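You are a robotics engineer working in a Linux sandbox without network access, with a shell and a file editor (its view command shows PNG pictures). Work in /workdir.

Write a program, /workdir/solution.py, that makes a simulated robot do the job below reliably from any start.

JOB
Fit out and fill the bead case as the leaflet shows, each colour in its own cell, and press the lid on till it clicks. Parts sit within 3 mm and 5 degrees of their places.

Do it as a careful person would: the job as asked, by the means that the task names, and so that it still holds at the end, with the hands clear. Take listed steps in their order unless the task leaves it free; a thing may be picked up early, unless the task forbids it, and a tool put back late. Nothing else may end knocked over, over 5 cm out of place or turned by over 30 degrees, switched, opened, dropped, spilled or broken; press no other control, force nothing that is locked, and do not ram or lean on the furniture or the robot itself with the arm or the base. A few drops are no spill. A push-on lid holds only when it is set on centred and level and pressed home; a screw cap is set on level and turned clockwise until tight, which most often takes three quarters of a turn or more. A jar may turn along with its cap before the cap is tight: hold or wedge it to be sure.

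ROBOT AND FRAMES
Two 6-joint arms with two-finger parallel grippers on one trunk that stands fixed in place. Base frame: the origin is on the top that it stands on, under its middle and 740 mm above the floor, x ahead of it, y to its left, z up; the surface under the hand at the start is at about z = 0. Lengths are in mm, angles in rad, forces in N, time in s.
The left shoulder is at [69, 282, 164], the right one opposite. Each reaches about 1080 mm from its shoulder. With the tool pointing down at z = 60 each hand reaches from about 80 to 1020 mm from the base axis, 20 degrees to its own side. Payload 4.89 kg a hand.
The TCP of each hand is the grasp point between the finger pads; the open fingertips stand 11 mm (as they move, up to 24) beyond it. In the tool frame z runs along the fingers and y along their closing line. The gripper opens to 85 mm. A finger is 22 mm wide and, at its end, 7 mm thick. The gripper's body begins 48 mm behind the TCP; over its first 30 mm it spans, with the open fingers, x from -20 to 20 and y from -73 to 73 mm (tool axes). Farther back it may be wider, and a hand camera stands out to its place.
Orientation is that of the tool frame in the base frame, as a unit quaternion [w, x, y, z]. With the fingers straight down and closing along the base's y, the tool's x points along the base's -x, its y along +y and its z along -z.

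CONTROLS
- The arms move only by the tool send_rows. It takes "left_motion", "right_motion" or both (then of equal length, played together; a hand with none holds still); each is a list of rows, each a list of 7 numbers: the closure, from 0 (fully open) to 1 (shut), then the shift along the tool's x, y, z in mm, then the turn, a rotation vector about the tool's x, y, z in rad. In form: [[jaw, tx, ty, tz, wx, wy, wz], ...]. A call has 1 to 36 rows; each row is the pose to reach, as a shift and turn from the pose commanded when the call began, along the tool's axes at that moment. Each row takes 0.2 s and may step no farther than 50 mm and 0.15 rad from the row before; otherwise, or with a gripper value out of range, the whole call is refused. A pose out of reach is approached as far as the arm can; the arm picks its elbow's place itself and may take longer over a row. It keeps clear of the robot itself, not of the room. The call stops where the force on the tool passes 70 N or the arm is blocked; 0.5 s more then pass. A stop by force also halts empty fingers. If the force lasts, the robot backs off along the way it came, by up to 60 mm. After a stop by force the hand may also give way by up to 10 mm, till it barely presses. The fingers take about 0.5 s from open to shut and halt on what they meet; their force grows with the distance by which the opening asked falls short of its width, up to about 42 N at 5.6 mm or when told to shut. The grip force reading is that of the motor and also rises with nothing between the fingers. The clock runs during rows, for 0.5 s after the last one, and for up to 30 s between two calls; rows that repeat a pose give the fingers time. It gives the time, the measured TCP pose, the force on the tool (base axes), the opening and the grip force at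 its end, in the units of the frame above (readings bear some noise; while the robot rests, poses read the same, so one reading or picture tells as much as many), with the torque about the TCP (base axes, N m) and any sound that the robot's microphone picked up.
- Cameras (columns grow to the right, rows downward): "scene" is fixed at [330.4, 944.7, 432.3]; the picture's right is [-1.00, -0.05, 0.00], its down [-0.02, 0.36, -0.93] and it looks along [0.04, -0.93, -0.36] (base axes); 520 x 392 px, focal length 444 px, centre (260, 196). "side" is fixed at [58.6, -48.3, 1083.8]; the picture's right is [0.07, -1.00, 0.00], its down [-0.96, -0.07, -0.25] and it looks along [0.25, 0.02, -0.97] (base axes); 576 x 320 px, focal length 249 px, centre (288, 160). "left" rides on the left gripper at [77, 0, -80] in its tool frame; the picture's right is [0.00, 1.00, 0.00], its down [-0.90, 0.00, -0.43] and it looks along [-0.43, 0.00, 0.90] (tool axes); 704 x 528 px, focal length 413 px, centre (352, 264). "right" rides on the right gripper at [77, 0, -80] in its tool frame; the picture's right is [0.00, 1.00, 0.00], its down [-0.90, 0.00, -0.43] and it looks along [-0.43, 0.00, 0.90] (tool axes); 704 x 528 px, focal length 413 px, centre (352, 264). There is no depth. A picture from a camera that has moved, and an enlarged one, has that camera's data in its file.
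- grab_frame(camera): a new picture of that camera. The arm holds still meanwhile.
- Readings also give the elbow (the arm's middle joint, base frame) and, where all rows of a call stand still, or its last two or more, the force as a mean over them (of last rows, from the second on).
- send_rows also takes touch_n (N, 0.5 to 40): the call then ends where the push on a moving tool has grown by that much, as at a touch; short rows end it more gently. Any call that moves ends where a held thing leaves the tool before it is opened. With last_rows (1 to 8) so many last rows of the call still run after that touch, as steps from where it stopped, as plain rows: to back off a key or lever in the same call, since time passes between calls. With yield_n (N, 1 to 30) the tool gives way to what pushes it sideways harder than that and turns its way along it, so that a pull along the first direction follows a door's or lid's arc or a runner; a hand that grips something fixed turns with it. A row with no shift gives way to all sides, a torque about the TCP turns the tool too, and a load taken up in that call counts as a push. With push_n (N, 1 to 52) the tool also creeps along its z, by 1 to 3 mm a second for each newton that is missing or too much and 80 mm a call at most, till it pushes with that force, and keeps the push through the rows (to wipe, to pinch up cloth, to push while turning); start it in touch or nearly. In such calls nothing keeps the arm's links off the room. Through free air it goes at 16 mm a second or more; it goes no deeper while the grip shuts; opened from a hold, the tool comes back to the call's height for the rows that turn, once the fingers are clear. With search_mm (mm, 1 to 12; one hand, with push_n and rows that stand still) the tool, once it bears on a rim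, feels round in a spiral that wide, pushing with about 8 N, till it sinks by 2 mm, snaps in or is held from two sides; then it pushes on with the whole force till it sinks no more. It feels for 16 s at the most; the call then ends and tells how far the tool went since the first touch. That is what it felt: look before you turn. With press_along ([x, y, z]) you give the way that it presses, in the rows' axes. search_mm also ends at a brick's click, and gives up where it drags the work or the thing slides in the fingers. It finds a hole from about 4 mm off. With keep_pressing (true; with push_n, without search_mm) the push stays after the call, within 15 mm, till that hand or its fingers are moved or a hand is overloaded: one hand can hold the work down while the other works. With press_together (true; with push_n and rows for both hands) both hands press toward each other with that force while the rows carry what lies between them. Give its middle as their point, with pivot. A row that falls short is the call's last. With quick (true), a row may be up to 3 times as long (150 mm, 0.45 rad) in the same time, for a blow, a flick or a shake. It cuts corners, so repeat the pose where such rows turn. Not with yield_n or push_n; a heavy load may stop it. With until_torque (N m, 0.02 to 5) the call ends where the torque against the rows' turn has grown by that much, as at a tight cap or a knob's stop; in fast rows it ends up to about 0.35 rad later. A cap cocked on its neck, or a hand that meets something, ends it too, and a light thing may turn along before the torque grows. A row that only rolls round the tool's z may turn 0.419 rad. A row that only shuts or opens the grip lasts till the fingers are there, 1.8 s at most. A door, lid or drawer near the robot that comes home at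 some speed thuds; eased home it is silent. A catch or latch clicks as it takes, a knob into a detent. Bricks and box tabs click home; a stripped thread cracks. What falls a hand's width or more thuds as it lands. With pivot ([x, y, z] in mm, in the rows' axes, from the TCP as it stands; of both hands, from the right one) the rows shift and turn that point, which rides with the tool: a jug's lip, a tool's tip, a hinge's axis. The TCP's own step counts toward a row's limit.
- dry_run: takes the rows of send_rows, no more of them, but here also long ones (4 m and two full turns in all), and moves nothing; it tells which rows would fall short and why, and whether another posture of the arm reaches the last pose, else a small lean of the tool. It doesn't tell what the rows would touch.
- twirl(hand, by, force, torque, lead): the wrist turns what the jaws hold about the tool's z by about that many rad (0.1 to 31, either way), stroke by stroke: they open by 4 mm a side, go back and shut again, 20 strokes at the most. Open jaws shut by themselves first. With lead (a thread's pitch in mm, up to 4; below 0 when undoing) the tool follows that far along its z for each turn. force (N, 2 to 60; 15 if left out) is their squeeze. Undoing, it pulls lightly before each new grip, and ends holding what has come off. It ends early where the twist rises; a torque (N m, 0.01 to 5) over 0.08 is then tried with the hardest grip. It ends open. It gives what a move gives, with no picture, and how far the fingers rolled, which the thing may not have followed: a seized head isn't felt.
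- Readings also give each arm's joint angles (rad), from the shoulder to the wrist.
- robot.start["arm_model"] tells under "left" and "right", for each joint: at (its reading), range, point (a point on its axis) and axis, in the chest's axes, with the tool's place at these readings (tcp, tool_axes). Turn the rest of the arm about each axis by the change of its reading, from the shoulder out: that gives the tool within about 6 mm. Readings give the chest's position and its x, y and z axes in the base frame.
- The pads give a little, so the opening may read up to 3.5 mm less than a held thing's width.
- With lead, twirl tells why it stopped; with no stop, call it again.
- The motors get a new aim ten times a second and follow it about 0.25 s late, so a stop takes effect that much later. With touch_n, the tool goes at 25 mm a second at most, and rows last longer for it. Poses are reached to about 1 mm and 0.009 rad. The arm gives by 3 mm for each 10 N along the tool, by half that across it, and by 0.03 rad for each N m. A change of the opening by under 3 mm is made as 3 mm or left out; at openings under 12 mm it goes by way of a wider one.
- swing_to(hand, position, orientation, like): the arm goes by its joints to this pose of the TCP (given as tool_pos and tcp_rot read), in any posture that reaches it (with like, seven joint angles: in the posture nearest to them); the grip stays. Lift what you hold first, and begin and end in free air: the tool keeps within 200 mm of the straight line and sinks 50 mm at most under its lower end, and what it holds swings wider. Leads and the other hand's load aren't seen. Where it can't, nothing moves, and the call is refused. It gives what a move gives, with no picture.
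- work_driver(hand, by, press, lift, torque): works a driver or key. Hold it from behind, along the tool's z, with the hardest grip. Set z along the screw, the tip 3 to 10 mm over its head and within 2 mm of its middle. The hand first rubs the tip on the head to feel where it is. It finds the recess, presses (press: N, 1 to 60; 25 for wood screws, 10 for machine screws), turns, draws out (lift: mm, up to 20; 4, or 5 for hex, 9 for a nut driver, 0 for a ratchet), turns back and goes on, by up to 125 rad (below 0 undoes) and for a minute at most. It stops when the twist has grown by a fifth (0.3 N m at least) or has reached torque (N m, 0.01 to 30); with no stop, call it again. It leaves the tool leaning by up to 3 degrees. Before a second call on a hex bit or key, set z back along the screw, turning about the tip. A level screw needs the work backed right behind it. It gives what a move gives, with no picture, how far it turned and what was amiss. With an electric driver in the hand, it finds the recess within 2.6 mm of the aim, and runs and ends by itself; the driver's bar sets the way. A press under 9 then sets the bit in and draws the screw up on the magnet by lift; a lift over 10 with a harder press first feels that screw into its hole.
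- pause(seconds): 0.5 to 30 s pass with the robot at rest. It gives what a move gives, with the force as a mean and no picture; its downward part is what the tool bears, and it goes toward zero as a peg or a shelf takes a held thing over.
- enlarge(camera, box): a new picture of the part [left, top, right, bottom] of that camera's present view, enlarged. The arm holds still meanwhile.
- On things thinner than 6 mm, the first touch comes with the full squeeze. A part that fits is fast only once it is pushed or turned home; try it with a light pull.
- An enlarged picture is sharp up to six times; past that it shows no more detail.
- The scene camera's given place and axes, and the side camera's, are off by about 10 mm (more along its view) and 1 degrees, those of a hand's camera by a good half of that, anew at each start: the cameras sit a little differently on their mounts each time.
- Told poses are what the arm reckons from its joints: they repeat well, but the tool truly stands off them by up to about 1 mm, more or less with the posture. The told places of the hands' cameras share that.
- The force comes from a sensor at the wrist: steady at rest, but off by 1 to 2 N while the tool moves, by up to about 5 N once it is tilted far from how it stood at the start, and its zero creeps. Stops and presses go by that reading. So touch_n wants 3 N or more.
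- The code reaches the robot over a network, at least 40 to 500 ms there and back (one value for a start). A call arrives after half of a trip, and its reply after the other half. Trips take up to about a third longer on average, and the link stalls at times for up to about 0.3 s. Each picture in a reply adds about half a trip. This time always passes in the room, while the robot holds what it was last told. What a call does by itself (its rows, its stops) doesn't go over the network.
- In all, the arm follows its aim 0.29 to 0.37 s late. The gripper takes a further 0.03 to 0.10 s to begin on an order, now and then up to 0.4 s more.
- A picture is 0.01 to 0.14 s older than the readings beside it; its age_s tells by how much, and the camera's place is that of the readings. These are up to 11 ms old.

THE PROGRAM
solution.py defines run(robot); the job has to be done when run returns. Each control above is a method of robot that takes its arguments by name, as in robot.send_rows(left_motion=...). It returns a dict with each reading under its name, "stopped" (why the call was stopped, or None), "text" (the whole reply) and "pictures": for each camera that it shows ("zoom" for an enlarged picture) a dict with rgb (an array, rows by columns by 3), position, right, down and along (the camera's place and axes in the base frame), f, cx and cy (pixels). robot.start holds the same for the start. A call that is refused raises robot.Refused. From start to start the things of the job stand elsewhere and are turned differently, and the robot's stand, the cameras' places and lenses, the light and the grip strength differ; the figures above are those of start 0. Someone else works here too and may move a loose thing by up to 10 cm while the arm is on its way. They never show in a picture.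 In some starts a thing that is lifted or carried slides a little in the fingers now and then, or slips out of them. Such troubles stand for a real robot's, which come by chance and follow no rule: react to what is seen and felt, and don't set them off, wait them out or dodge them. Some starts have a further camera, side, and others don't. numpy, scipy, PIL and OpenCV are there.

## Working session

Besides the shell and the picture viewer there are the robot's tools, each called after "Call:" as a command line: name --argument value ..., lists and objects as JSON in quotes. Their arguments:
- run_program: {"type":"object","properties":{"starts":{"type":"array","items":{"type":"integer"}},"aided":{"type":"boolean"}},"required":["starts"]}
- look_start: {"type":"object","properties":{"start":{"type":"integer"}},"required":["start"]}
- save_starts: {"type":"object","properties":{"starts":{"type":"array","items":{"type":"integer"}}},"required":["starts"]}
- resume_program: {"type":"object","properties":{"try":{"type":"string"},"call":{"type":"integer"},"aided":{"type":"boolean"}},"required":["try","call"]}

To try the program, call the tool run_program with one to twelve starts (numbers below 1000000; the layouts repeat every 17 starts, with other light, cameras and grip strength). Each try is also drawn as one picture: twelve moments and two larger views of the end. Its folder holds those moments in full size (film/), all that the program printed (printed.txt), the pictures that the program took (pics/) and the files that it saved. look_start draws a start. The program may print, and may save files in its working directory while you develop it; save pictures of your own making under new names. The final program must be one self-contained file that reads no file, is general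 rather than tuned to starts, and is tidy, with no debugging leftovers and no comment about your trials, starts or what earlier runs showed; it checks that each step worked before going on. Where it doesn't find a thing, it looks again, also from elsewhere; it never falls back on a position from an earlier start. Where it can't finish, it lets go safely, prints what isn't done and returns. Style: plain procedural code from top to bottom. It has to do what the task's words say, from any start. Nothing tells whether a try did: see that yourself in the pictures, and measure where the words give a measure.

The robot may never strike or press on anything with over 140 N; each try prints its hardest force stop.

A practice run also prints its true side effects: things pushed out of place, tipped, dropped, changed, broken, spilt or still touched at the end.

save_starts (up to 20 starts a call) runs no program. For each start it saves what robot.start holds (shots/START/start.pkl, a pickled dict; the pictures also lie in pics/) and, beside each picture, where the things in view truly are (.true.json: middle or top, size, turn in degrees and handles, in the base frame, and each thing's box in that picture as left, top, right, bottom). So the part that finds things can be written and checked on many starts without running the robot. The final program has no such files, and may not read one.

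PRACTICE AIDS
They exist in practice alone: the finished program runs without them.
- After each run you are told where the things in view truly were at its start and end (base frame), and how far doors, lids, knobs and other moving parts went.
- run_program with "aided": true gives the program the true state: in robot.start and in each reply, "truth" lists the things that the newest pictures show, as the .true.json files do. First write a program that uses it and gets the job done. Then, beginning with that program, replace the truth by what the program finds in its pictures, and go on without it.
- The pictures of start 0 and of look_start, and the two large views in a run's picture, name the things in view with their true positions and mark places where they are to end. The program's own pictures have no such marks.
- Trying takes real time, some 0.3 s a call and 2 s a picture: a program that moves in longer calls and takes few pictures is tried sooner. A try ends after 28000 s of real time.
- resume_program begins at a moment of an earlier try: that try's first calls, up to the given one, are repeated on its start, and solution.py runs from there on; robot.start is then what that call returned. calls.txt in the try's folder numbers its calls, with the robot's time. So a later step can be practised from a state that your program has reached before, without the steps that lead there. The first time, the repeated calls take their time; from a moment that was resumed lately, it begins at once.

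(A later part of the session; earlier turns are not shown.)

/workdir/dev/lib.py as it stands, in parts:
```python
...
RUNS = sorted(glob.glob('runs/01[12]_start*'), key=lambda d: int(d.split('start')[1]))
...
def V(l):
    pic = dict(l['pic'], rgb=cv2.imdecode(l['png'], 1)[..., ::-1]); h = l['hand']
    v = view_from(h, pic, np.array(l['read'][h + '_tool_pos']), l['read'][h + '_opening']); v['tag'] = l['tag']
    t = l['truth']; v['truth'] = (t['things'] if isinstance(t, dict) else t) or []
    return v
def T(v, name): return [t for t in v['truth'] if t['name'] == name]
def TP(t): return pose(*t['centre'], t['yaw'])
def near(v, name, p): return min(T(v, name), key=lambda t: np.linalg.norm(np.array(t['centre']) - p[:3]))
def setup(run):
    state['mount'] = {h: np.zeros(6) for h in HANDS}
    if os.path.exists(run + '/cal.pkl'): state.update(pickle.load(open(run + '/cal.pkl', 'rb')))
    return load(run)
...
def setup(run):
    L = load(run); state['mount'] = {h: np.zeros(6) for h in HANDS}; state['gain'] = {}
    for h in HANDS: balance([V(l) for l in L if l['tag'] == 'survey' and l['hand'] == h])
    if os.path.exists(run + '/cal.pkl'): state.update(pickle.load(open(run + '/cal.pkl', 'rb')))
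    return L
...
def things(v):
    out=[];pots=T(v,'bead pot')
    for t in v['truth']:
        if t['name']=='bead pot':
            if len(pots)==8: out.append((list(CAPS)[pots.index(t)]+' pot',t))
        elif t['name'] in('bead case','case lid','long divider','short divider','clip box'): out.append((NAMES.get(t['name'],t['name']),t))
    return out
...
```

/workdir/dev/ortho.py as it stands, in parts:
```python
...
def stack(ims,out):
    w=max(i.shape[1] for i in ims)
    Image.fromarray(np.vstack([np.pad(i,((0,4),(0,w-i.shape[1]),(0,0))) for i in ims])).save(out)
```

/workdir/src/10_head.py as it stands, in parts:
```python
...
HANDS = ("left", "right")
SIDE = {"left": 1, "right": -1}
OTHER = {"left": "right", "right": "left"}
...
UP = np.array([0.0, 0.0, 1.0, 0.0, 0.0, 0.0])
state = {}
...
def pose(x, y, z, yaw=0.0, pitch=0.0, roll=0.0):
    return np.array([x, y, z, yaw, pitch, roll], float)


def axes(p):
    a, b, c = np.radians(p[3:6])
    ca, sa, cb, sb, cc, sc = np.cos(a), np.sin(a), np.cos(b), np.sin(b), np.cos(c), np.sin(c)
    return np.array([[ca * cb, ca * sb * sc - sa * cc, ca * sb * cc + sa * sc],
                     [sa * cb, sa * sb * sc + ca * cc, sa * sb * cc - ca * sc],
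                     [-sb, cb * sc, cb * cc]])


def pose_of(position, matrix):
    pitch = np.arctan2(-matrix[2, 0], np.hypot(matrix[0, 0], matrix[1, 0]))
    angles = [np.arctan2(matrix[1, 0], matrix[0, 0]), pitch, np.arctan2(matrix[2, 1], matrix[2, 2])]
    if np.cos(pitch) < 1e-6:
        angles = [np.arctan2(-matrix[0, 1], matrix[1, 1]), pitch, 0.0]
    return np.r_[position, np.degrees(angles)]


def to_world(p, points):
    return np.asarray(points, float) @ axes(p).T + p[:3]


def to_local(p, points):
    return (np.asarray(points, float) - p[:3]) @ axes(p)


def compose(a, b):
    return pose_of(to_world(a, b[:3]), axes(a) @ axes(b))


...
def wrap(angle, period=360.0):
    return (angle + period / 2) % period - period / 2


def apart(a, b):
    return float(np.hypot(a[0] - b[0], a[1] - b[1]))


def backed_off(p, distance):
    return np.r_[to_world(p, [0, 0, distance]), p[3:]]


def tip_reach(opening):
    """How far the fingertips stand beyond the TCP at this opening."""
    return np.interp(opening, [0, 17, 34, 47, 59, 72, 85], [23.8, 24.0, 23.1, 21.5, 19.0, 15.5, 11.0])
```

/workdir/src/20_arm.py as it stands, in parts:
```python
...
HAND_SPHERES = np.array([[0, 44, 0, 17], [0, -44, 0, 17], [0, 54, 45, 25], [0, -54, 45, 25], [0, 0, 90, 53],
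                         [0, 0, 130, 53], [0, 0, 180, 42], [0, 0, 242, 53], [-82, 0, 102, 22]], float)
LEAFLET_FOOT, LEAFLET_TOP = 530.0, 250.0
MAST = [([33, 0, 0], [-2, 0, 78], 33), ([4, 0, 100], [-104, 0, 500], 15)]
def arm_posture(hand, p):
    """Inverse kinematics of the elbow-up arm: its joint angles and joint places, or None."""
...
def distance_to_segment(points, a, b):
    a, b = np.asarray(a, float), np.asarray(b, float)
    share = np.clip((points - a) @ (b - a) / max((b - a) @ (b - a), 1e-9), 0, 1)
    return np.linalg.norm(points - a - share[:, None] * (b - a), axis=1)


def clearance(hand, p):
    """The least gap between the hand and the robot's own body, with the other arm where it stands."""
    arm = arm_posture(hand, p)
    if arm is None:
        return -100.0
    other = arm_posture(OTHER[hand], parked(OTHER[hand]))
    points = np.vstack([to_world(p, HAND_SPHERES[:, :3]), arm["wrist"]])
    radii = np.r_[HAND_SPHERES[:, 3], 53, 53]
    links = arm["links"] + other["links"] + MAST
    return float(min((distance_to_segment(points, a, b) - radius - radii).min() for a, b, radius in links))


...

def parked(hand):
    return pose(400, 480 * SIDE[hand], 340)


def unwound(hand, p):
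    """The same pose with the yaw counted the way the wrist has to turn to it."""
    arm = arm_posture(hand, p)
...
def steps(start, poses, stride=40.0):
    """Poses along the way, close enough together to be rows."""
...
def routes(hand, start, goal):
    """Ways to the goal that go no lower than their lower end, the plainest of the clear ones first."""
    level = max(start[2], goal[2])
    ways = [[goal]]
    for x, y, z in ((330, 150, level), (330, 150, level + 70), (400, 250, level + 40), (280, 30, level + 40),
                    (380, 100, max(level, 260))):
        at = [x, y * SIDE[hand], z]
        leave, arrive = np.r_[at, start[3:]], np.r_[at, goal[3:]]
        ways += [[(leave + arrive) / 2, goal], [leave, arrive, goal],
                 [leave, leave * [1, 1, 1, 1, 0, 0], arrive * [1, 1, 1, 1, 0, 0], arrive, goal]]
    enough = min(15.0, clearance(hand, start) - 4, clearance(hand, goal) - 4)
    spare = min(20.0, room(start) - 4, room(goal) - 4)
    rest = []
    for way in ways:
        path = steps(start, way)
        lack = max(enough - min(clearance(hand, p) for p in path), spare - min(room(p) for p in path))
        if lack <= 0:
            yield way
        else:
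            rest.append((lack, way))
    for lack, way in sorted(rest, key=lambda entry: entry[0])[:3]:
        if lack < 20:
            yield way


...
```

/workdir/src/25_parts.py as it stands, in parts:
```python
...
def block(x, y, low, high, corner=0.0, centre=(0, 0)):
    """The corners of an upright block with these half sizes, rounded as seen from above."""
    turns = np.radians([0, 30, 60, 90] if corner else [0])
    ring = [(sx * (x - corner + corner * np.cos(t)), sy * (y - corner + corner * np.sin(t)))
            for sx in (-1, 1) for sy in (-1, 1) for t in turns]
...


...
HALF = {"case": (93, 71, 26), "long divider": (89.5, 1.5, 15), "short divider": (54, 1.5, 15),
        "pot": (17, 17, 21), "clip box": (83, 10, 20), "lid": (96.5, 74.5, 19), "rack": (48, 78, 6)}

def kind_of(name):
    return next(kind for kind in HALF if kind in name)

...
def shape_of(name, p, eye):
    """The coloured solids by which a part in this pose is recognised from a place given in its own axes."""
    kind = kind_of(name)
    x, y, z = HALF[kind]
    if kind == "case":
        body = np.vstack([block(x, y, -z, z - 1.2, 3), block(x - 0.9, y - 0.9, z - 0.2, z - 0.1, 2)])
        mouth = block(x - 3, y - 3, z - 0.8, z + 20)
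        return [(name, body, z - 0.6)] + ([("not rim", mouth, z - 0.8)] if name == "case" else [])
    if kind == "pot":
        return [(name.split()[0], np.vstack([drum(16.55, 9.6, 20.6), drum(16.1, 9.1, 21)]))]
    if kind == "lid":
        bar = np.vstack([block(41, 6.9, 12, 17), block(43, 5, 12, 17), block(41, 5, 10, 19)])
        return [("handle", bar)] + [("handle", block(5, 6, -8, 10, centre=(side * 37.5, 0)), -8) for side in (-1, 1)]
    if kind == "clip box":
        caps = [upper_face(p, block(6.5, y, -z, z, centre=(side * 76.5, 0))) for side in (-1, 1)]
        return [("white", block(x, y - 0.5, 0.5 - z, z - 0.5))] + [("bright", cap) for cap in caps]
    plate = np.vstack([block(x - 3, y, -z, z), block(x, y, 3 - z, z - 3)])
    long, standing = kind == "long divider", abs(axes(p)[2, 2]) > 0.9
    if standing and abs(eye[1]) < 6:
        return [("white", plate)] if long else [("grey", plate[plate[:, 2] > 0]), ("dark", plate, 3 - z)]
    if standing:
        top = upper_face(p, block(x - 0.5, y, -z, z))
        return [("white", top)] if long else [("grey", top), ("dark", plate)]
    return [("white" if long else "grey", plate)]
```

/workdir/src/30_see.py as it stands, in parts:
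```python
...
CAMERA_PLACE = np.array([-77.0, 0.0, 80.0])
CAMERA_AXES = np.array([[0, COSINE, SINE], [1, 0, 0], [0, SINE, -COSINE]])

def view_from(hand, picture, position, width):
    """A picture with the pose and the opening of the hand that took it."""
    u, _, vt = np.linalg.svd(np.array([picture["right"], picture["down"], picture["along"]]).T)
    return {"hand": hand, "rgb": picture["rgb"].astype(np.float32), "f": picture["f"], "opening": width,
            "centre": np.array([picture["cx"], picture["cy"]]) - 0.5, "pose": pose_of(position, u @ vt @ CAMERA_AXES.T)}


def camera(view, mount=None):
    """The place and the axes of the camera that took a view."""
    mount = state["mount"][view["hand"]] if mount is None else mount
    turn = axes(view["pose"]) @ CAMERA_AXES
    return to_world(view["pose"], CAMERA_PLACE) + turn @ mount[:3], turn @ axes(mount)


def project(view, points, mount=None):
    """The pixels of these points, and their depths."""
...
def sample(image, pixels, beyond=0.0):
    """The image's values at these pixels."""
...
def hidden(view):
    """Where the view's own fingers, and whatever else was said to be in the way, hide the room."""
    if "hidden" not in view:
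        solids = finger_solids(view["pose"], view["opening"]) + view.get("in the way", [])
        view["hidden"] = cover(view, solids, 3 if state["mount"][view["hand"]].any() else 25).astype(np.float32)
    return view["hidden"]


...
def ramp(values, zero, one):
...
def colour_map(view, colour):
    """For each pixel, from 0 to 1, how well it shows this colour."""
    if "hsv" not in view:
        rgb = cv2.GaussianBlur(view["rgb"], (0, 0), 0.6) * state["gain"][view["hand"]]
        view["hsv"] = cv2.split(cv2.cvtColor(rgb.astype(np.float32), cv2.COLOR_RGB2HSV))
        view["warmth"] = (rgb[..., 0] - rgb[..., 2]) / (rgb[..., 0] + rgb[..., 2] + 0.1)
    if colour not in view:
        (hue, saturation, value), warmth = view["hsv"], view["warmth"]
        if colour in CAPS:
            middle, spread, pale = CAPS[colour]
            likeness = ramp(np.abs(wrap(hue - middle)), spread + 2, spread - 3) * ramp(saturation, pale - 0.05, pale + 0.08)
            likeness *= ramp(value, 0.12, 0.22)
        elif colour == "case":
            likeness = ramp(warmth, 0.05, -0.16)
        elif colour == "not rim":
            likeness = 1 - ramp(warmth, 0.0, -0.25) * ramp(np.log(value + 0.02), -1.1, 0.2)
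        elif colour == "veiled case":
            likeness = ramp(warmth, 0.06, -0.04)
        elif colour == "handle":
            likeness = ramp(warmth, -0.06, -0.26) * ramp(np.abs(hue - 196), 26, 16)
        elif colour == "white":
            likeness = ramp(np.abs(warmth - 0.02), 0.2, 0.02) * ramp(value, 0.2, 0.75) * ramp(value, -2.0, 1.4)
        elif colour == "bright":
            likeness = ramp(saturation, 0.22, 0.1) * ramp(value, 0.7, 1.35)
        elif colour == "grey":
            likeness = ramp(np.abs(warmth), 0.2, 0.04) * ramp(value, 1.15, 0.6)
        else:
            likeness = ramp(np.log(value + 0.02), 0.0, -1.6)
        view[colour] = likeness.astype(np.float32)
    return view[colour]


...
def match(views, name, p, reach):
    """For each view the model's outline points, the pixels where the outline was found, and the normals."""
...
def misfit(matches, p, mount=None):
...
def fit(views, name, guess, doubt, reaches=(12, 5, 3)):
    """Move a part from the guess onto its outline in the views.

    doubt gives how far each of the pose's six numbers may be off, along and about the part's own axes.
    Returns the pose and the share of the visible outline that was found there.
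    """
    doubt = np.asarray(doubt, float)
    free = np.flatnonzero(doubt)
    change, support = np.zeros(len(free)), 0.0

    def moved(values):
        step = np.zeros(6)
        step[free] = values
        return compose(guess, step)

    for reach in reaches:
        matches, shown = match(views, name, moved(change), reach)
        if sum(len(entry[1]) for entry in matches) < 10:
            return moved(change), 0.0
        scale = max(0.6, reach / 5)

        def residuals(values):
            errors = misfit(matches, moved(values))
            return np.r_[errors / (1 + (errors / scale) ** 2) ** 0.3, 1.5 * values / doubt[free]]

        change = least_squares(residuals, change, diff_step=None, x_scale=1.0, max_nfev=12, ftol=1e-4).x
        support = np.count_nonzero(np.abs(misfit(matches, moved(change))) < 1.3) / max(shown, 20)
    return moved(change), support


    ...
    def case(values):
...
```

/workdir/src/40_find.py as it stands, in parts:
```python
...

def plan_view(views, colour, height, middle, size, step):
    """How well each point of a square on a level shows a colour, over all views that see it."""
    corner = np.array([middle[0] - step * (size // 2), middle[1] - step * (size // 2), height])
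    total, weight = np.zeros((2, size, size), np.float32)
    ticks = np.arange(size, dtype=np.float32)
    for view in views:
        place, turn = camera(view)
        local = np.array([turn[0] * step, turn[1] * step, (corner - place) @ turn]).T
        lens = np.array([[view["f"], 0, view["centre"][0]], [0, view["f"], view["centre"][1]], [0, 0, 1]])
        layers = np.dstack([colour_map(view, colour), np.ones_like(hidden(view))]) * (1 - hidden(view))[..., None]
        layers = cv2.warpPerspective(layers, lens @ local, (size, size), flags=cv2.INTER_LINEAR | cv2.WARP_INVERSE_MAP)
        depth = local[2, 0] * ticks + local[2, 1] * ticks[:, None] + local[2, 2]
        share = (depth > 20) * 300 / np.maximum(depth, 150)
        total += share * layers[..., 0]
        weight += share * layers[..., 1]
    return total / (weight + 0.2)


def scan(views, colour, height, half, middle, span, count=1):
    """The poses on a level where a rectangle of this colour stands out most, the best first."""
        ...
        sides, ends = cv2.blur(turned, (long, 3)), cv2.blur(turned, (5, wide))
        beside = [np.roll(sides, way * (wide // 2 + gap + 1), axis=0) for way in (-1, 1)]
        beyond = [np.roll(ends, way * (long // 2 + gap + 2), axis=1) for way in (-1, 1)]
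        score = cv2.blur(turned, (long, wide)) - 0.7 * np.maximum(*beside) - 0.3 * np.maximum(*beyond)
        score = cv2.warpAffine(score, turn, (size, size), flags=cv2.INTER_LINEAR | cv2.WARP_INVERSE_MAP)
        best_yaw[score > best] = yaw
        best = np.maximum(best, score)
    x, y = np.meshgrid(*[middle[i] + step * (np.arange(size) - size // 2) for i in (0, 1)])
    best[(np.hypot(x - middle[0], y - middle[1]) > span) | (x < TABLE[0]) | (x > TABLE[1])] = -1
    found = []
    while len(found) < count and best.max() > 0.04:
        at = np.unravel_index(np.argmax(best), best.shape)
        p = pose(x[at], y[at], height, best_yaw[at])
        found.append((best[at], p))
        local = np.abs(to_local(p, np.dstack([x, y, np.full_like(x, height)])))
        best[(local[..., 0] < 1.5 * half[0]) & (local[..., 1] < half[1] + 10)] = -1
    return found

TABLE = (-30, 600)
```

```bash
cd /workdir; python - <<'E'
s=open('src/30_see.py').read()
s=s.replace('''        elif colour == "grey":''','''        elif colour == "rack":
            likeness = ramp(warmth, 0.16, 0.32) * ramp(saturation, 0.75, 0.6)
        elif colour == "busy":
            light = np.log(value + 0.05)
            likeness = ramp(cv2.GaussianBlur(np.abs(light - cv2.GaussianBlur(light, (0, 0), 2)), (0, 0), 1.5), 0.01, 0.08)
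        elif colour == "grey":''')
open('src/30_see.py','w').write(s)
s=open('src/25_parts.py').read()
s=s.replace('"rack": (48, 78, 6)','"rack": (48, 74, 6)').replace('''    if kind == "pot":''','''    if kind == "rack":
        return [("rack", block(x, y, -z, z))]
    if kind == "pot":''')
open('src/25_parts.py','w').write(s)
E
cat > tmp/t9.py <<'E'
exec(open('/workdir/dev/lib.py').read())
def cue(views,p,colour,points,facing=None):
    vals=[]
    for v in views:
        if facing is not None and (to_local(p,camera(v)[0])-np.mean(points,0))@facing<25: continue
        px,d=project(v,to_world(p,points)); ok=sample(hidden(v),px,1.0)<.1
        vals.append(sample(colour_map(v,colour),px)[ok])
    vals=np.concatenate(vals+[[]]); return vals.mean() if len(vals) else 0
for run in RUNS:
    L=setup(run); vs=[V(l) for l in L if l['tag'] in('survey','cal')]
    tv=max(vs,key=lambda v:len(v['truth'])); out=[]
    d=[TP(t) for t in tv['truth'] if 'divider' in t['name']]; r=np.mean(d,0)
    res=scan(vs,'rack',12,(48,74),(280,0),520,2); p=res[0][1]; p[2]=6; p,s=fit(vs,'rack',p,(6,6,0,3,0,0))
    out.append(f"rack {res[0][0]:.2f} {res[1][0]:.2f} {to_local(r,p[:3])[:2].round(1)} {wrap(p[3]-r[3],180):.1f} {s:.2f}")
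    c=TP(T(tv,'bead case')[0]); fl=pose(0,0,0,180)
    ribs=[[x+dx,65,z] for x in (-45,0,45) for dx in (-3,3) for z in (0,8)]; lab=[[x,-72,z] for x in (-12,0,12) for z in (-3,0,3)]
    out.append('ribs %.2f/%.2f'%tuple(cue(vs,q,'busy',ribs,[0,-1,0]) for q in (c,compose(c,fl)))+' label %.2f/%.2f'%tuple(cue(vs,q,'white',lab,[0,-1,0]) for q in (c,compose(c,fl))))
    for t in T(tv,'short divider'):
        p,s=fit(vs,'short divider',TP(t),(4,4,0,2,0,0),(4,3))
        o=[]
        for pts in ([[-47.2,0,-4]],[[4,0,-4]]):
            o.append(np.mean([cue(vs,compose(p,fl),'dark',np.array(pts),[0,.2*w,0])-cue(vs,p,'dark',np.array(pts),[0,.2*w,0]) for w in (-1,1)]))
        out.append('n %.2f %.2f'%tuple(o))
    plan=plan_view(vs,'white',0,(500,0),121,3.0); prof=plan.mean(0); foot=320+3*np.argmax((prof>.33)&(np.arange(121)>30))
    out.append(f'foot {foot} {prof[(foot-320)//3-4]:.2f} {prof[(foot-320)//3+3]:.2f}')
    print(run[-7:],' | '.join(out))
print([l['read'].keys() for l in L if l['tag']=='down case lid'][0])
E
python tmp/t9.py
```

```text
_start0 rack 0.32 0.09 [-0.4 -2.2] 0.5 0.62 | ribs 0.84/0.16 label 0.82/0.00 | n 0.36 0.04 | n 0.15 0.01 | n 0.10 0.01 | foot 413 0.30 0.34
_start1 rack 0.40 0.10 [1.1 1.9] -0.3 0.55 | ribs 0.90/0.37 label 0.72/0.00 | n 0.10 -0.01 | n 0.07 0.05 | n 0.00 0.00 | foot 482 0.31 0.29
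_start2 rack 0.37 0.09 [-0.2  2.7] 0.4 0.51 | ribs 0.83/0.23 label 0.52/0.34 | n -0.00 -0.01 | n 0.40 -0.00 | n 0.44 0.02 | foot 413 0.31 0.31
_start3 rack 0.35 0.10 [-0.3  2. ] 0.2 0.57 | ribs 1.00/0.11 label 0.00/0.02 | n 0.03 0.02 | n 0.07 -0.02 | n 0.42 -0.01 | foot 539 0.25 0.81
_start4 rack 0.36 0.10 [ 0.1 -2. ] 0.3 0.66 | ribs 0.88/0.31 label 0.69/0.00 | n 0.31 0.05 | n 0.07 0.03 | n 0.02 0.07 | foot 422 0.19 0.39
_start5 rack 0.35 0.10 [0.  1.6] 0.4 0.57 | ribs 0.89/0.19 label 0.73/0.27 | n -0.01 0.03 | n 0.40 0.00 | n 0.45 -0.49 | foot 431 0.31 0.30
_start6 rack 0.39 0.09 [0.3 2. ] 0.1 0.64 | ribs 0.88/0.27 label 0.78/0.00 | n 0.04 -0.03 | n 0.42 0.00 | n 0.38 0.00 | foot 539 0.24 0.66
_start7 rack 0.33 0.10 [-0.4 -1.8] -0.1 0.63 | ribs 1.00/0.11 label 0.66/0.05 | n 0.37 0.06 | n 0.17 0.07 | n 0.12 0.03 | foot 488 0.25 0.77
_start8 rack 0.37 0.10 [-0.3 -2.4] 0.3 0.62 | ribs 0.99/0.08 label 0.00/0.01 | n 0.00 0.00 | n 0.40 0.00 | n 0.46 0.00 | foot 524 0.20 0.73
_start9 rack 0.34 0.11 [ 0.4 -1.8] -0.0 0.62 | ribs 0.92/0.31 label 0.77/0.00 | n 0.07 0.03 | n 0.11 0.02 | n 0.03 0.10 | foot 497 0.30 0.25
start10 rack 0.37 0.08 [-0.4 -2.1] 0.1 0.58 | ribs 0.95/0.10 label 0.39/0.25 | n -0.12 0.06 | n 0.06 0.07 | n 0.18 0.01 | foot 482 0.28 0.29
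start11 rack 0.34 0.10 [ 0.3 -1.9] -0.4 0.60 | ribs 0.83/0.16 label 0.72/0.43 | n -0.04 0.07 | n 0.17 0.02 | n 0.18 0.06 | foot 509 0.26 0.82
start12 rack 0.36 0.10 [-0.4  2.3] 0.4 0.56 | ribs 0.78/0.13 label 0.62/0.00 | n 0.06 0.02 | n 0.05 0.01 | n 0.32 0.01 | foot 425 0.23 0.32
start13 rack 0.36 0.10 [-0.  -1.5] 0.3 0.63 | ribs 0.89/0.19 label 0.73/0.00 | n 0.00 0.00 | n 0.36 0.00 | n 0.11 0.00 | foot 539 0.26 0.79
dict_keys(['stopped', 'time_s', 'left_tool_pos', 'left_tcp_rot', 'left_contact_force', 'left_moment', 'left_opening', 'left_grasp_force', 'left_joint angles', 'left_elbow', 'right_tool_pos', 'right_tcp_rot', 'right_contact_force', 'right_moment', 'right_opening', 'right_grasp_force', 'right_joint angles', 'right_elbow', "right joints allow a turn about the tool's z of", 'chest position', 'chest axes'])
```

```bash
cd /workdir; python - <<'E'
s=open('src/30_see.py').read()
old=s[s.index('def view_from'):s.index('def camera(')]
new='''def view_from(hand, picture, width):
    """A picture with the pose and the opening of the hand that took it."""
    u, _, vt = np.linalg.svd(np.array([picture["right"], picture["down"], picture["along"]]).T)
    turn = u @ vt @ CAMERA_AXES.T
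    return {"hand": hand, "pose": pose_of(picture["position"] - turn @ CAMERA_PLACE, turn), "opening": width,
            "rgb": picture["rgb"].astype(np.float32), "f": picture["f"], "maps": {}, "in the way": [],
            "centre": np.array([picture["cx"], picture["cy"]]) - 0.5}


'''
s=s.replace(old,new).replace('view.get("in the way", [])','view["in the way"]')
s=s.replace('    if colour not in view:\n','    if colour not in view["maps"]:\n').replace('''        view[colour] = likeness.astype(np.float32)
    return view[colour]''','''        view["maps"] = {**dict(list(view["maps"].items())[-2:]), colour: likeness.astype(np.float32)}
    return view["maps"][colour]''')
s=s.replace('''    doubt gives how far each of the pose's six numbers may be off, along and about the part's own axes.''','''    doubt gives how far the pose may be off: along its heading, across it and up, and in yaw, pitch and roll.''')
s=s.replace('''        return compose(guess, step)
''','''        return compose(compose(level, step), tilt)
''').replace('''    change, support = np.zeros(len(free)), 0.0
''','''    change, support = np.zeros(len(free)), 0.0
    level, tilt = guess * [1, 1, 1, 1, 0, 0], guess * [0, 0, 0, 0, 1, 1]
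''')
open('src/30_see.py','w').write(s)
s=open('dev/lib.py').read()
s=s.replace("view_from(h, pic, np.array(l['read'][h + '_tool_pos']), l['read'][h + '_opening'])","view_from(h, pic, l['read'][h + '_opening'])")
open('dev/lib.py','w').write(s)
s=open('src/40_find.py').read()
s=s.replace('''

TABLE = (-30, 600)
''','').replace('(x < TABLE[0]) | (x > TABLE[1])','(x < TABLE_EDGE) | (x > state["leaflet"] + 20)')
s=s.replace('''things

def plan_view''','''things

TABLE_EDGE = -30


def plan_view''')
s+='''

def leaflet_foot(views):
    """How far ahead the wood ends and the leaflet begins."""
    whiteness = plan_view(views, "white", 0, (520, 0), 121, 3.0).mean(axis=0)
    rises = [whiteness[i:i + 6].mean() - whiteness[i - 6:i].mean() for i in range(30, 110)]
    return 340 + 3 * (30 + int(np.argmax(rises)))


def agreement(views, name, p):
    """The share of the part's outline that is found at this pose, in the three views that show it best."""
    shares = []
    for view in views:
        matches, shown = match([view], name, p, 3)
        shares.append(np.count_nonzero(np.abs(misfit(matches, p)) < 1.3) / max(shown, 15))
    return float(np.mean(sorted(shares)[-3:]))


def shows(views, colour, p, points, facing=None):
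    """How well these points of a part show a colour, in the views that see them from the side they face."""
    values = []
    for view in views:
        if facing is None or (to_local(p, camera(view)[0]) - np.mean(points, axis=0)) @ facing > 25:
            pixels = project(view, to_world(p, points))[0]
            values += list(sample(colour_map(view, colour), pixels)[sample(hidden(view), pixels, 1.0) < 0.1])
    return float(np.mean(values)) if values else 0.0


def standing_seeds(views, name, middle, span, count):
    """Poses at which the part may stand the right way up."""
    kind = kind_of(name)
    colour, height, half, centre = {
        "case": ("case", 45, (93, 71), 26), "rack": ("rack", 12, (48, 74), 6),
        "long divider": ("white", 34, (89.5, 1.5), 19), "short divider": ("grey", 34, (54, 1.5), 19),
        "pot": (name.split()[0], 41, (15, 15), 21), "clip box": ("white", 40, (83, 10), 20),
        "lid": ("handle", 37, (43, 7), 19)}[kind]
    return [p + UP * (centre - height) for _, p in scan(views, colour, height, half, middle, span, count)]
'''
open('src/40_find.py','w').write(s)
E
echo "state['leaflet']=600" >> dev/lib.py
cat > tmp/t2.py <<'E'
exec(open('/workdir/dev/lib.py').read())
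S=defaultdict(list); feet=[]
for run in RUNS[int(sys.argv[1])::2]:
    L=setup(run); vs=[V(l) for l in L if l['tag'] in('survey','cal')]
    tv=max(vs,key=lambda v:len(v['truth'])); t0=time.time()
    state['leaflet']=leaflet_foot(vs); feet.append(state['leaflet'])
    th=things(tv)
    for name in dict.fromkeys(n for n,t in th):
        ts=[TP(t) for n,t in th if n==name]
        for g in standing_seeds(vs,name,(280,0),520,len(ts)+2):
            p,s=fit(vs,name,g,(6,6,0,3,0,0),(9,4,3)); d=min(apart(p,t) for t in ts)
            S[kind_of(name),d<4].append(agreement(vs,name,p))
print(feet,time.time()-t0)
for k in sorted(S): print(k,len(S[k]),np.percentile(S[k],[0,50,100]))
E
python tmp/t2.py 0 > tmp/o0 & python tmp/t2.py 1 > tmp/o1; wait; paste tmp/o0 tmp/o1
```

```text
[529, 484, 520, 538, 526, 517, 541] 9.841040134429932	[538, 541, 490, 490, 538, 511, 538] 9.902551412582397
('case', False) 14 [0.02 0.1  0.24]	('case', False) 14 [0.02 0.05 0.22]
('case', True) 7 [1. 1. 1.]	('case', True) 7 [1. 1. 1.]
('clip box', False) 14 [0.14 0.2  0.69]	('clip box', False) 14 [0.05 0.2  0.46]
('clip box', True) 7 [0.49 0.75 0.84]	('clip box', True) 7 [0.66 0.8  0.88]
('lid', False) 14 [0.06 0.22 0.39]	('lid', False) 14 [0.08 0.21 0.4 ]
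('lid', True) 7 [0.77 0.88 0.92]	('lid', True) 7 [0.83 0.88 0.9 ]
('long divider', False) 14 [0.02 0.1  0.36]	('long divider', False) 15 [0.1  0.15 0.99]
('long divider', True) 14 [0.8  0.92 0.98]	('long divider', True) 13 [0.87 0.94 0.99]
('pot', False) 79 [0.01 0.11 0.54]	('pot', False) 87 [0.   0.1  0.25]
('pot', True) 57 [0.33 1.   1.  ]	('pot', True) 56 [0.82 1.   1.  ]
('short divider', False) 14 [0.06 0.37 0.58]	('short divider', False) 14 [0.06 0.43 0.6 ]
('short divider', True) 21 [0.73 0.81 0.93]	('short divider', True) 21 [0.76 0.84 0.91]
```

```bash
cd /workdir; cat > tmp/t2.py <<'E'
exec(open('/workdir/dev/lib.py').read())
for run in RUNS[int(sys.argv[1])::2]:
    L=setup(run); vs=[V(l) for l in L if l['tag'] in('survey','cal')]
    tv=max(vs,key=lambda v:len(v['truth'])); t0=time.time()
    state['leaflet']=leaflet_foot(vs)
    th=things(tv); name='clip box'; t=TP(T(tv,name)[0]); o=[]
    for g in standing_seeds(vs,name,(280,0),520,3):
        p,s=fit(vs,name,g,(6,6,0,3,0,0),(9,4,3)); n,tt=min(th,key=lambda e:apart(TP(e[1]),p))
        caps=min(shows(vs,'bright',p,[[x+d,y,20] for d in (-3,3) for y in (-5,5)]) for x in (-76.5,76.5))
        o.append(f"{n[:5]} {apart(TP(tt),p):.0f} a{agreement(vs,name,p):.2f} c{caps:.2f} b{shows(vs,'busy',p,[[x,0,-8] for x in range(-60,61,10)]):.2f}")
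    print(run[-7:],' | '.join(o))
E
python tmp/t2.py 0 > tmp/o0 & python tmp/t2.py 1 > tmp/o1; wait; cat tmp/o0 tmp/o1
```

```text
_start0 clip  2 a0.79 c0.69 b0.53 | long  15 a0.44 c0.10 b0.37 | long  110 a0.69 c0.49 b0.31
_start2 clip  1 a0.71 c0.93 b0.52 | orang 101 a0.18 c0.51 b0.46 | long  162 a0.67 c0.45 b0.26
_start4 clip  2 a0.75 c0.98 b0.75 | lid 140 a0.19 c0.60 b0.41 | long  15 a0.44 c0.09 b0.38
_start6 clip  1 a0.84 c0.97 b0.63 | orang 123 a0.21 c0.58 b0.57 | blue  66 a0.19 c0.14 b0.33
_start8 clip  1 a0.81 c0.44 b0.59 | blue  142 a0.14 c0.32 b0.61 | blue  59 a0.17 c0.06 b0.22
start10 clip  1 a0.75 c1.00 b0.75 | long  13 a0.38 c0.10 b0.31 | long  13 a0.40 c0.17 b0.40
start12 clip  1 a0.49 c0.81 b0.75 | purpl 69 a0.15 c0.49 b0.72 | purpl 90 a0.15 c0.09 b0.24
_start1 clip  2 a0.79 c0.52 b0.70 | orang 54 a0.22 c0.43 b0.70 | orang 124 a0.13 c0.08 b0.30
_start3 clip  1 a0.66 c0.99 b0.81 | red p 61 a0.14 c0.34 b0.58 | green 85 a0.18 c0.09 b0.32
_start5 clip  1 a0.80 c0.98 b0.77 | orang 151 a0.15 c0.64 b0.62 | orang 174 a0.05 c0.00 b0.23
_start7 clip  2 a0.80 c0.94 b0.66 | blue  95 a0.15 c0.49 b0.57 | long  12 a0.36 c0.19 b0.32
_start9 clip  1 a0.88 c0.99 b0.69 | long  14 a0.46 c0.14 b0.35 | long  13 a0.38 c0.13 b0.28
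start11 clip  2 a0.82 c1.00 b0.66 | long  12 a0.33 c0.15 b0.29 | orang 62 a0.24 c0.50 b0.65
start13 clip  1 a0.76 c1.00 b0.76 | orang 145 a0.22 c0.58 b0.86 | yello 193 a0.19 c0.07 b0.34
```

```bash
cd /workdir; cat >> src/25_parts.py <<'E'


def blocks_of(name):
    """The blocks that a part is made of: for each its middle and its half sizes."""
    kind = kind_of(name)
    if kind == "lid":
        return [((0, 0, -13.5), (96.5, 74.5, 5.5)), ((0, 0, 5), (43, 7, 14))]
    if kind != "case":
        return [((0, 0, 0), HALF[kind])]
    walls = [((91.5 * side, 0, 0), (1.5, 71, 26)) for side in (-1, 1)]
    walls += [((0, 69.5 * side, 0), (93, 1.5, 26)) for side in (-1, 1)]
    ribs = [((87 * side, y, -5.5), (3, 4.5, 16.5)) for side in (-1, 1) for y in (17, -34)]
    ribs += [((x, 65, -5.5), (4.5, 3, 16.5)) for x in (-45, 0, 45)]
    return [((0, 0, -24), (93, 71, 2))] + walls + ribs


# The leaflet's steps, each with its parts and their places in the case's axes.
COLUMNS = (-67.7, -22.5, 22.5, 67.7)
STEPS = [
    {"long divider 1": pose(0, 16.9, -7), "long divider 2": pose(0, -34.1, -7)},
    {f"short divider {i + 1}": pose(x, 13.1, -7, 90) for i, x in enumerate((-45, 0, 45))},
    {colour + " pot": pose(x, 42.8, -1) for colour, x in zip(("red", "orange", "yellow", "green"), COLUMNS)},
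    {colour + " pot": pose(x, -8.5, -1) for colour, x in zip(("teal", "blue", "purple", "pink"), COLUMNS)},
    {"clip box": pose(0, -54.6, -2)},
    {"lid": pose(0, 0, 37)}]
PLACES = {name: place for step in STEPS for name, place in step.items()}


def where(name):
    """A part's pose as last seen; what is in its place goes with the case."""
    if name in state["seated"]:
        return compose(state["things"]["case"], state["seated"][name])
    return state["things"].get(name)
E
cat > src/50_plan.py <<'E'


# ---------------------------------------------------------------- choosing grasps

def gaps(points, name, p):
    """How far each point lies outside a part in this pose."""
    local, least = to_local(p, points), np.inf
    corner = 16.5 if kind_of(name) == "pot" else 0.0
    for middle, half in blocks_of(name):
        x, y, z = np.moveaxis(np.abs(local - middle) - half + [corner, corner, 0], -1, 0)
        across = np.hypot(np.maximum(x, 0), np.maximum(y, 0)) + np.minimum(np.maximum(x, y), 0) - corner
        least = np.minimum(least, np.hypot(np.maximum(across, 0), np.maximum(z, 0)) + np.minimum(np.maximum(across, z), 0))
    return least


def free_space(points, but):
    """How far each point lies from the leaflet and from all known parts but one."""
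    least = (state["leaflet"] - points[..., 0]) * 0.8 + points[..., 2] * 0.6
    middle = points.reshape(-1, 3).mean(axis=0)
    radius = np.linalg.norm(points - middle, axis=-1).max()
    for name in state["things"]:
        p = where(name)
        if name != but and apart(p, middle) < radius + np.hypot(*HALF[kind_of(name)][:2]) + 60:
            least = np.minimum(least, gaps(points, name, p))
    return least


def finger_points(width, wide):
    """Points on the outside of both fingers as they go from the wide opening to the part's width."""
    points = []
    for gap in np.unique(np.r_[np.arange(width, wide, 6), wide]):
        for rise in (0, 3, 6, 10, 14, 18, 23, 28, 33, 38):
            outside = [(x, 7) for x in np.linspace(-11, 11, 7)]
            if rise >= 6:
                outside += [(x, np.interp(rise, [6, 14], [10, 13.5])) for x in (-7.5, 0, 7.5)]
            points += [(x, side * (gap / 2 + y), rise - tip_reach(gap))
                       for x, y in outside + [(-11, 3), (11, 3), (-11, 0), (11, 0)] for side in (-1, 1)]
    return np.array(points)


def grasps_of(name):
    """The ways to hold a part, in its own axes.

    Each has the hand's pose, the part's width between the fingers, how wide they come in, a cost, and its use:
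    whether the part can be put in like this, has to be set down and taken anew, or handed over.
    """
    kind, grasps = kind_of(name), []
    x, y, z = HALF[kind]

    def add(use, cost, point, depth, width, wides, face=(0, 0, 0), yaws=(0, 180), pitches=(0,)):
        for yaw in yaws:
            for pitch in pitches:
                at = compose(pose(*point, *face), pose(0, 0, 0, yaw, pitch))
                for wide in wides:
                    grasps.append({"pose": backed_off(at, tip_reach(width) - depth), "width": width, "wide": wide,
                                   "use": use, "cost": cost + 0.6 * abs(pitch) + 1.5 * (wides[0] - wide)})

    if kind == "pot":
        around = range(-180, 180, 15)
        add("put in", 0, (0, 0, z), 8.5, 33, (52, 44, 38), yaws=around)
        add("set down", 35, (0, 0, 16), 13, 33, (52, 42), yaws=around, pitches=(-50, -35, -20, 20, 35, 50))
        add("set down", 55, (0, 0, 15), 8, 33, (52, 42), yaws=around, pitches=(-50, -35, 35, 50))
        add("set down", 90, (0, 0, -12), 12, 32, (52, 42), (0, 0, 180), around, (-45, 45))
    elif kind == "lid":
        add("put in", 0, (0, 0, z), 16, 14, (40,), pitches=(0, -15, 15))
    elif kind == "clip box":
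        add("put in", 0, (0, 0, z), 10, 20, (42, 32, 26))
        for along in (-35, 0, 35):
            add("set down", 40 + abs(along) / 3, (along, 0, z), 14, 20, (42, 30), pitches=(0, -20, 20, -35, 35))
        for along in (-38, 38):
            for roll in (-90, 90):
                add("hand over", 90, (along, 0, 0), 6, 40, (60, 50), (0, 0, roll), pitches=(0, -15, 15))
        add("set down", 150, (0, 0, -z), 14, 20, (42, 30), (0, 0, 180))
    else:
        long = kind == "long divider"
        for along, cost in ((-9, 0), (9, 6), (-40, 12), (40, 25), (-68, 45), (68, 60)) if long else ():
            for yaw, way in ((0, 1), (180, -1)):
                add("put in", cost, (along * way, 0, z), 15, 3, (24, 14), yaws=(yaw,))
        for along, yaw, cost in () if long else ((-21.5, 0, 4), (-21.5, 180, 0), (23, 0, 2), (23, 180, 6)):
            add("put in", cost, (along, 0, z), 15, 3, (24, 14), yaws=(yaw,), pitches=(0, -15, 15) if along < 0 else (0,))
        for along in (-72, -40, 40, 72) if long else (-42, -28, 28, 42):
            add("set down", 120, (along, 0, z), 9, 3, (20, 12), pitches=(0, -20, 20))
            add("set down", 120, (along, 0, -z), 9, 3, (20, 12), (0, 0, 180), pitches=(0, -20, 20))
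            for roll in (-90, 90):
                for depth, cost in ((6, 70), (0.8, 80)):
                    add("hand over", cost + abs(along) / 2, (along, 0, 0), depth, 30, (44, 36), (0, 0, roll))
    return grasps


def tilt(p):
    return np.degrees(np.arccos(np.clip(axes(p)[2, 2], -1, 1)))


def effort(hand, p, back=60):
    """How awkward a pose is for an arm; infinite where it is out of the question."""
    gap = min(clearance(hand, p), clearance(hand, backed_off(p, back)))
    if gap < 4 or room(hand, p) < 3 or tilt(p) > 57:
        return np.inf
    twist = abs(unwound(hand, p)[3] + 25 * SIDE[hand])
    return 1.5 * max(0, 25 - gap) + 0.7 * max(0, 30 - room(hand, p)) + 0.06 * (twist + max(0, -p[1] * SIDE[hand]))


def goals_for(name, grasp):
    """The poses in the case's axes in which the part, held like this, may be let go."""
    place, kind = PLACES[name], kind_of(name)
    turns = [0] if kind == "short divider" else [0, 180]
    if kind == "pot":
        turns = [turn - grasp["pose"][3] for turn in turns]
        if place[1] > 0:
            # There is no room for a finger at the back wall unless the pot leans away from it.
            place = compose(place + pose(0, -16, -21, roll=10), pose(0, 16, 21))
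    return [compose(place, pose(0, 0, 0, turn)) for turn in turns]


def best_goal(hand, name, grasp):
    """The effort of the easiest of these goals, and that goal."""
    goals = goals_for(name, grasp)
    efforts = [effort(hand, compose(compose(where("case"), goal), grasp["pose"]) + UP * 15) for goal in goals]
    return min(efforts), goals[int(np.argmin(efforts))]


def finger_room(name, grasp, p):
    """The least gap that the hand leaves to the table and to other things when it takes the part in this pose."""
    at = compose(p, grasp["pose"])
    points = to_world(at, finger_points(grasp["width"], grasp["wide"]))
    spheres = to_world(at, HAND_SPHERES[2:, :3])
    body = np.minimum(free_space(spheres, name), spheres[:, 2]) - HAND_SPHERES[2:, 3]
    return min(free_space(points, name).min(), points[:, 2].min(), body.min())


def choose_grasps(name):
    """The hands and grasps with which the part can be taken where it lies, the best first."""
    p, options = where(name), []
    for grasp in grasps_of(name):
        at = compose(p, grasp["pose"])
        if tilt(at) > 57:
            continue
        for hand in HANDS:
            cost = grasp["cost"] + effort(hand, at) + 0.4 * tilt(at) + (0 if hand == state["busy"] else 3)
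            cost += 12 * state["failed"].count((name, hand, grasp["use"]))
            if grasp["use"] == "put in" and cost < np.inf:
                cost += best_goal(hand, name, grasp)[0]
            if cost < np.inf:
                options.append((cost, hand, grasp))
    ranked = []
    for cost, hand, grasp in sorted(options, key=lambda option: option[0]):
        if len(ranked) >= 8 and cost > sorted(entry[0] for entry in ranked)[7]:
            break
        gap = finger_room(name, grasp, p)
        if gap > (0.3 if grasp["width"] == 30 else 1.0):
            ranked.append((cost + 5 * max(0, 6 - gap), hand, grasp))
    return [entry[1:] for entry in sorted(ranked, key=lambda entry: entry[0])[:8]]


def free_spots(name, near):
    """Places on the table where the part has room, the nearest roomy ones first."""
    spots = np.stack(np.meshgrid(np.arange(140, 480, 20), np.arange(-320, 321, 20), 12), axis=-1).reshape(-1, 3)
    space = free_space(spots.astype(float), name)
    costs = 0.25 * np.hypot(*(spots[:, :2] - near[:2]).T) - np.minimum(space, 100)
    return [spots[i] for i in np.argsort(costs) if space[i] > 40]


def resting_options(hand, name, grasp):
    """Poses on free table in which the held part can be let go, standing if it can be and else lying."""
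    kind, now = kind_of(name), state["at"][hand]
    x, y, z = HALF[kind]
    rests = {"pot": [pose(0, 0, z), compose(pose(0, 0, 17, pitch=90), pose(0, 0, 0, -grasp["pose"][3])),
                     compose(pose(0, 0, 17, pitch=-90), pose(0, 0, 0, -grasp["pose"][3]))],
             "clip box": [pose(0, 0, z), pose(0, 0, 21.3, roll=135)], "lid": [pose(0, 0, z)]
             }.get(kind, [pose(0, 0, 11.7, roll=roll) for roll in (45, 135)])
    outline_points = block(x, y, -z, z) if kind == "pot" else np.vstack([block(x * k / 6, y, -z, z) for k in range(7)])
    for rest in rests:
        options = []
        for spot in free_spots(name, now)[:25]:
            for yaw in range(-180, 180, 30):
                p = compose(pose(spot[0], spot[1], 0, yaw), rest)
                at = compose(p, grasp["pose"])
                cost = effort(hand, at)
                if cost < np.inf:
                    space = free_space(to_world(p, outline_points), name).min()
                    cost += effort(hand, pose(spot[0], spot[1], 56, yaw)) + 0.1 * abs(unwound(hand, at)[3] - now[3])
                    if space > 15 and cost < np.inf:
                        options.append((cost + 0.15 * apart(at, now) - 0.6 * min(space, 60), p))
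        options = [p for _, p in sorted(options, key=lambda option: option[0])[:30]]
        options = [p for p in options if finger_room(name, {**grasp, "wide": grasp["width"] + 14}, p) > 1]
        if options:
            return options[:6]
    return []


def aim(target, yaw, pitch, distance):
    """The pose from which the hand's camera sees the target, a little above the middle of its picture."""
    turn = axes(pose(0, 0, 0, yaw, pitch))
    sight = turn @ CAMERA_AXES @ [0, -0.15, 1]
    return pose(*(np.asarray(target[:3]) - sight * distance - turn @ CAMERA_PLACE), yaw, pitch)


def viewpoints(hand, p, distance):
    """For each of four sides of a part, the poses from which the camera sees it obliquely from there."""
    sides = []
    for side in (90, -90, 0, 180):
        poses = [aim(p, p[3] + side + turn, pitch, distance + more)
                 for more in (0, 70) for off in (0, -30, 30) for turn, pitch in ((off, -15), (off, 5), (off + 180, 55))]
        sides.append([q for q in poses if effort(hand, q, 0) < 40 and lowest(hand, q) > 68])
    return sides
E
python - <<'E'
s=open('/workdir/src/20_arm.py').read()
s=s.replace('LEAFLET_FOOT, LEAFLET_TOP = 530.0, 250.0','LEAFLET_TOP = 250.0')
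old=s[s.index('def clearance('):s.index('def parked(')]
new='''def spheres_of(hand, p):
    """The middles and the radii of spheres that enclose the hand and what it holds."""
    spheres = np.vstack([HAND_SPHERES, state["load"][hand]])
    return to_world(p, spheres[:, :3]), spheres[:, 3]


def clearance(hand, p):
    """The least gap between the hand and the robot's own body, with the other arm parked."""
    arm = arm_posture(hand, p)
    if arm is None:
        return -100.0
    points, radii = spheres_of(hand, p)
    points, radii = np.vstack([points, arm["wrist"]]), np.r_[radii, 53, 53]
    links = arm["links"] + PARKED_LINKS[OTHER[hand]] + MAST
    return float(min((distance_to_segment(points, a, b) - radius - radii).min() for a, b, radius in links))


def room(hand, p):
    """The least gap between the hand and the leaflets, which lean back along the table's far side."""
    points, radii = spheres_of(hand, p)
    slope = (state["leaflet"] - points[:, 0]) * 0.8 + points[:, 2] * 0.6
    return float((np.maximum(slope, points[:, 2] - LEAFLET_TOP) - radii).min())


def lowest(hand, p):
    """The height of the lowest point of the hand and of what it holds."""
    points, radii = spheres_of(hand, p)
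    return float(min((points[:, 2] - radii).min(), to_world(p, [0, 0, -19])[2] - 10))


'''
s=s.replace(old,new)
s=s.replace('''    return pose(400, 480 * SIDE[hand], 340)
''','''    return pose(400, 480 * SIDE[hand], 340)


PARKED_LINKS = {hand: arm_posture(hand, parked(hand))["links"] for hand in HANDS}
''')
old=s[s.index('    enough = min(15.0'):s.index('        if lack <= 0:')]
new='''    needs = [(measure, min(enough, measure(hand, start) - 4, measure(hand, goal) - 4))
             for measure, enough in ((clearance, 15), (room, 20), (lowest, 58))]
    rest = []
    for way in ways:
        path = steps(start, way)
        lack = max(need - min(measure(hand, p) for p in path) for measure, need in needs)
'''
s=s.replace(old,new)
open('/workdir/src/20_arm.py','w').write(s)
E
grep -n "lack < 20" src/20_arm.py
```

```text
130:        if lack < 20:
```

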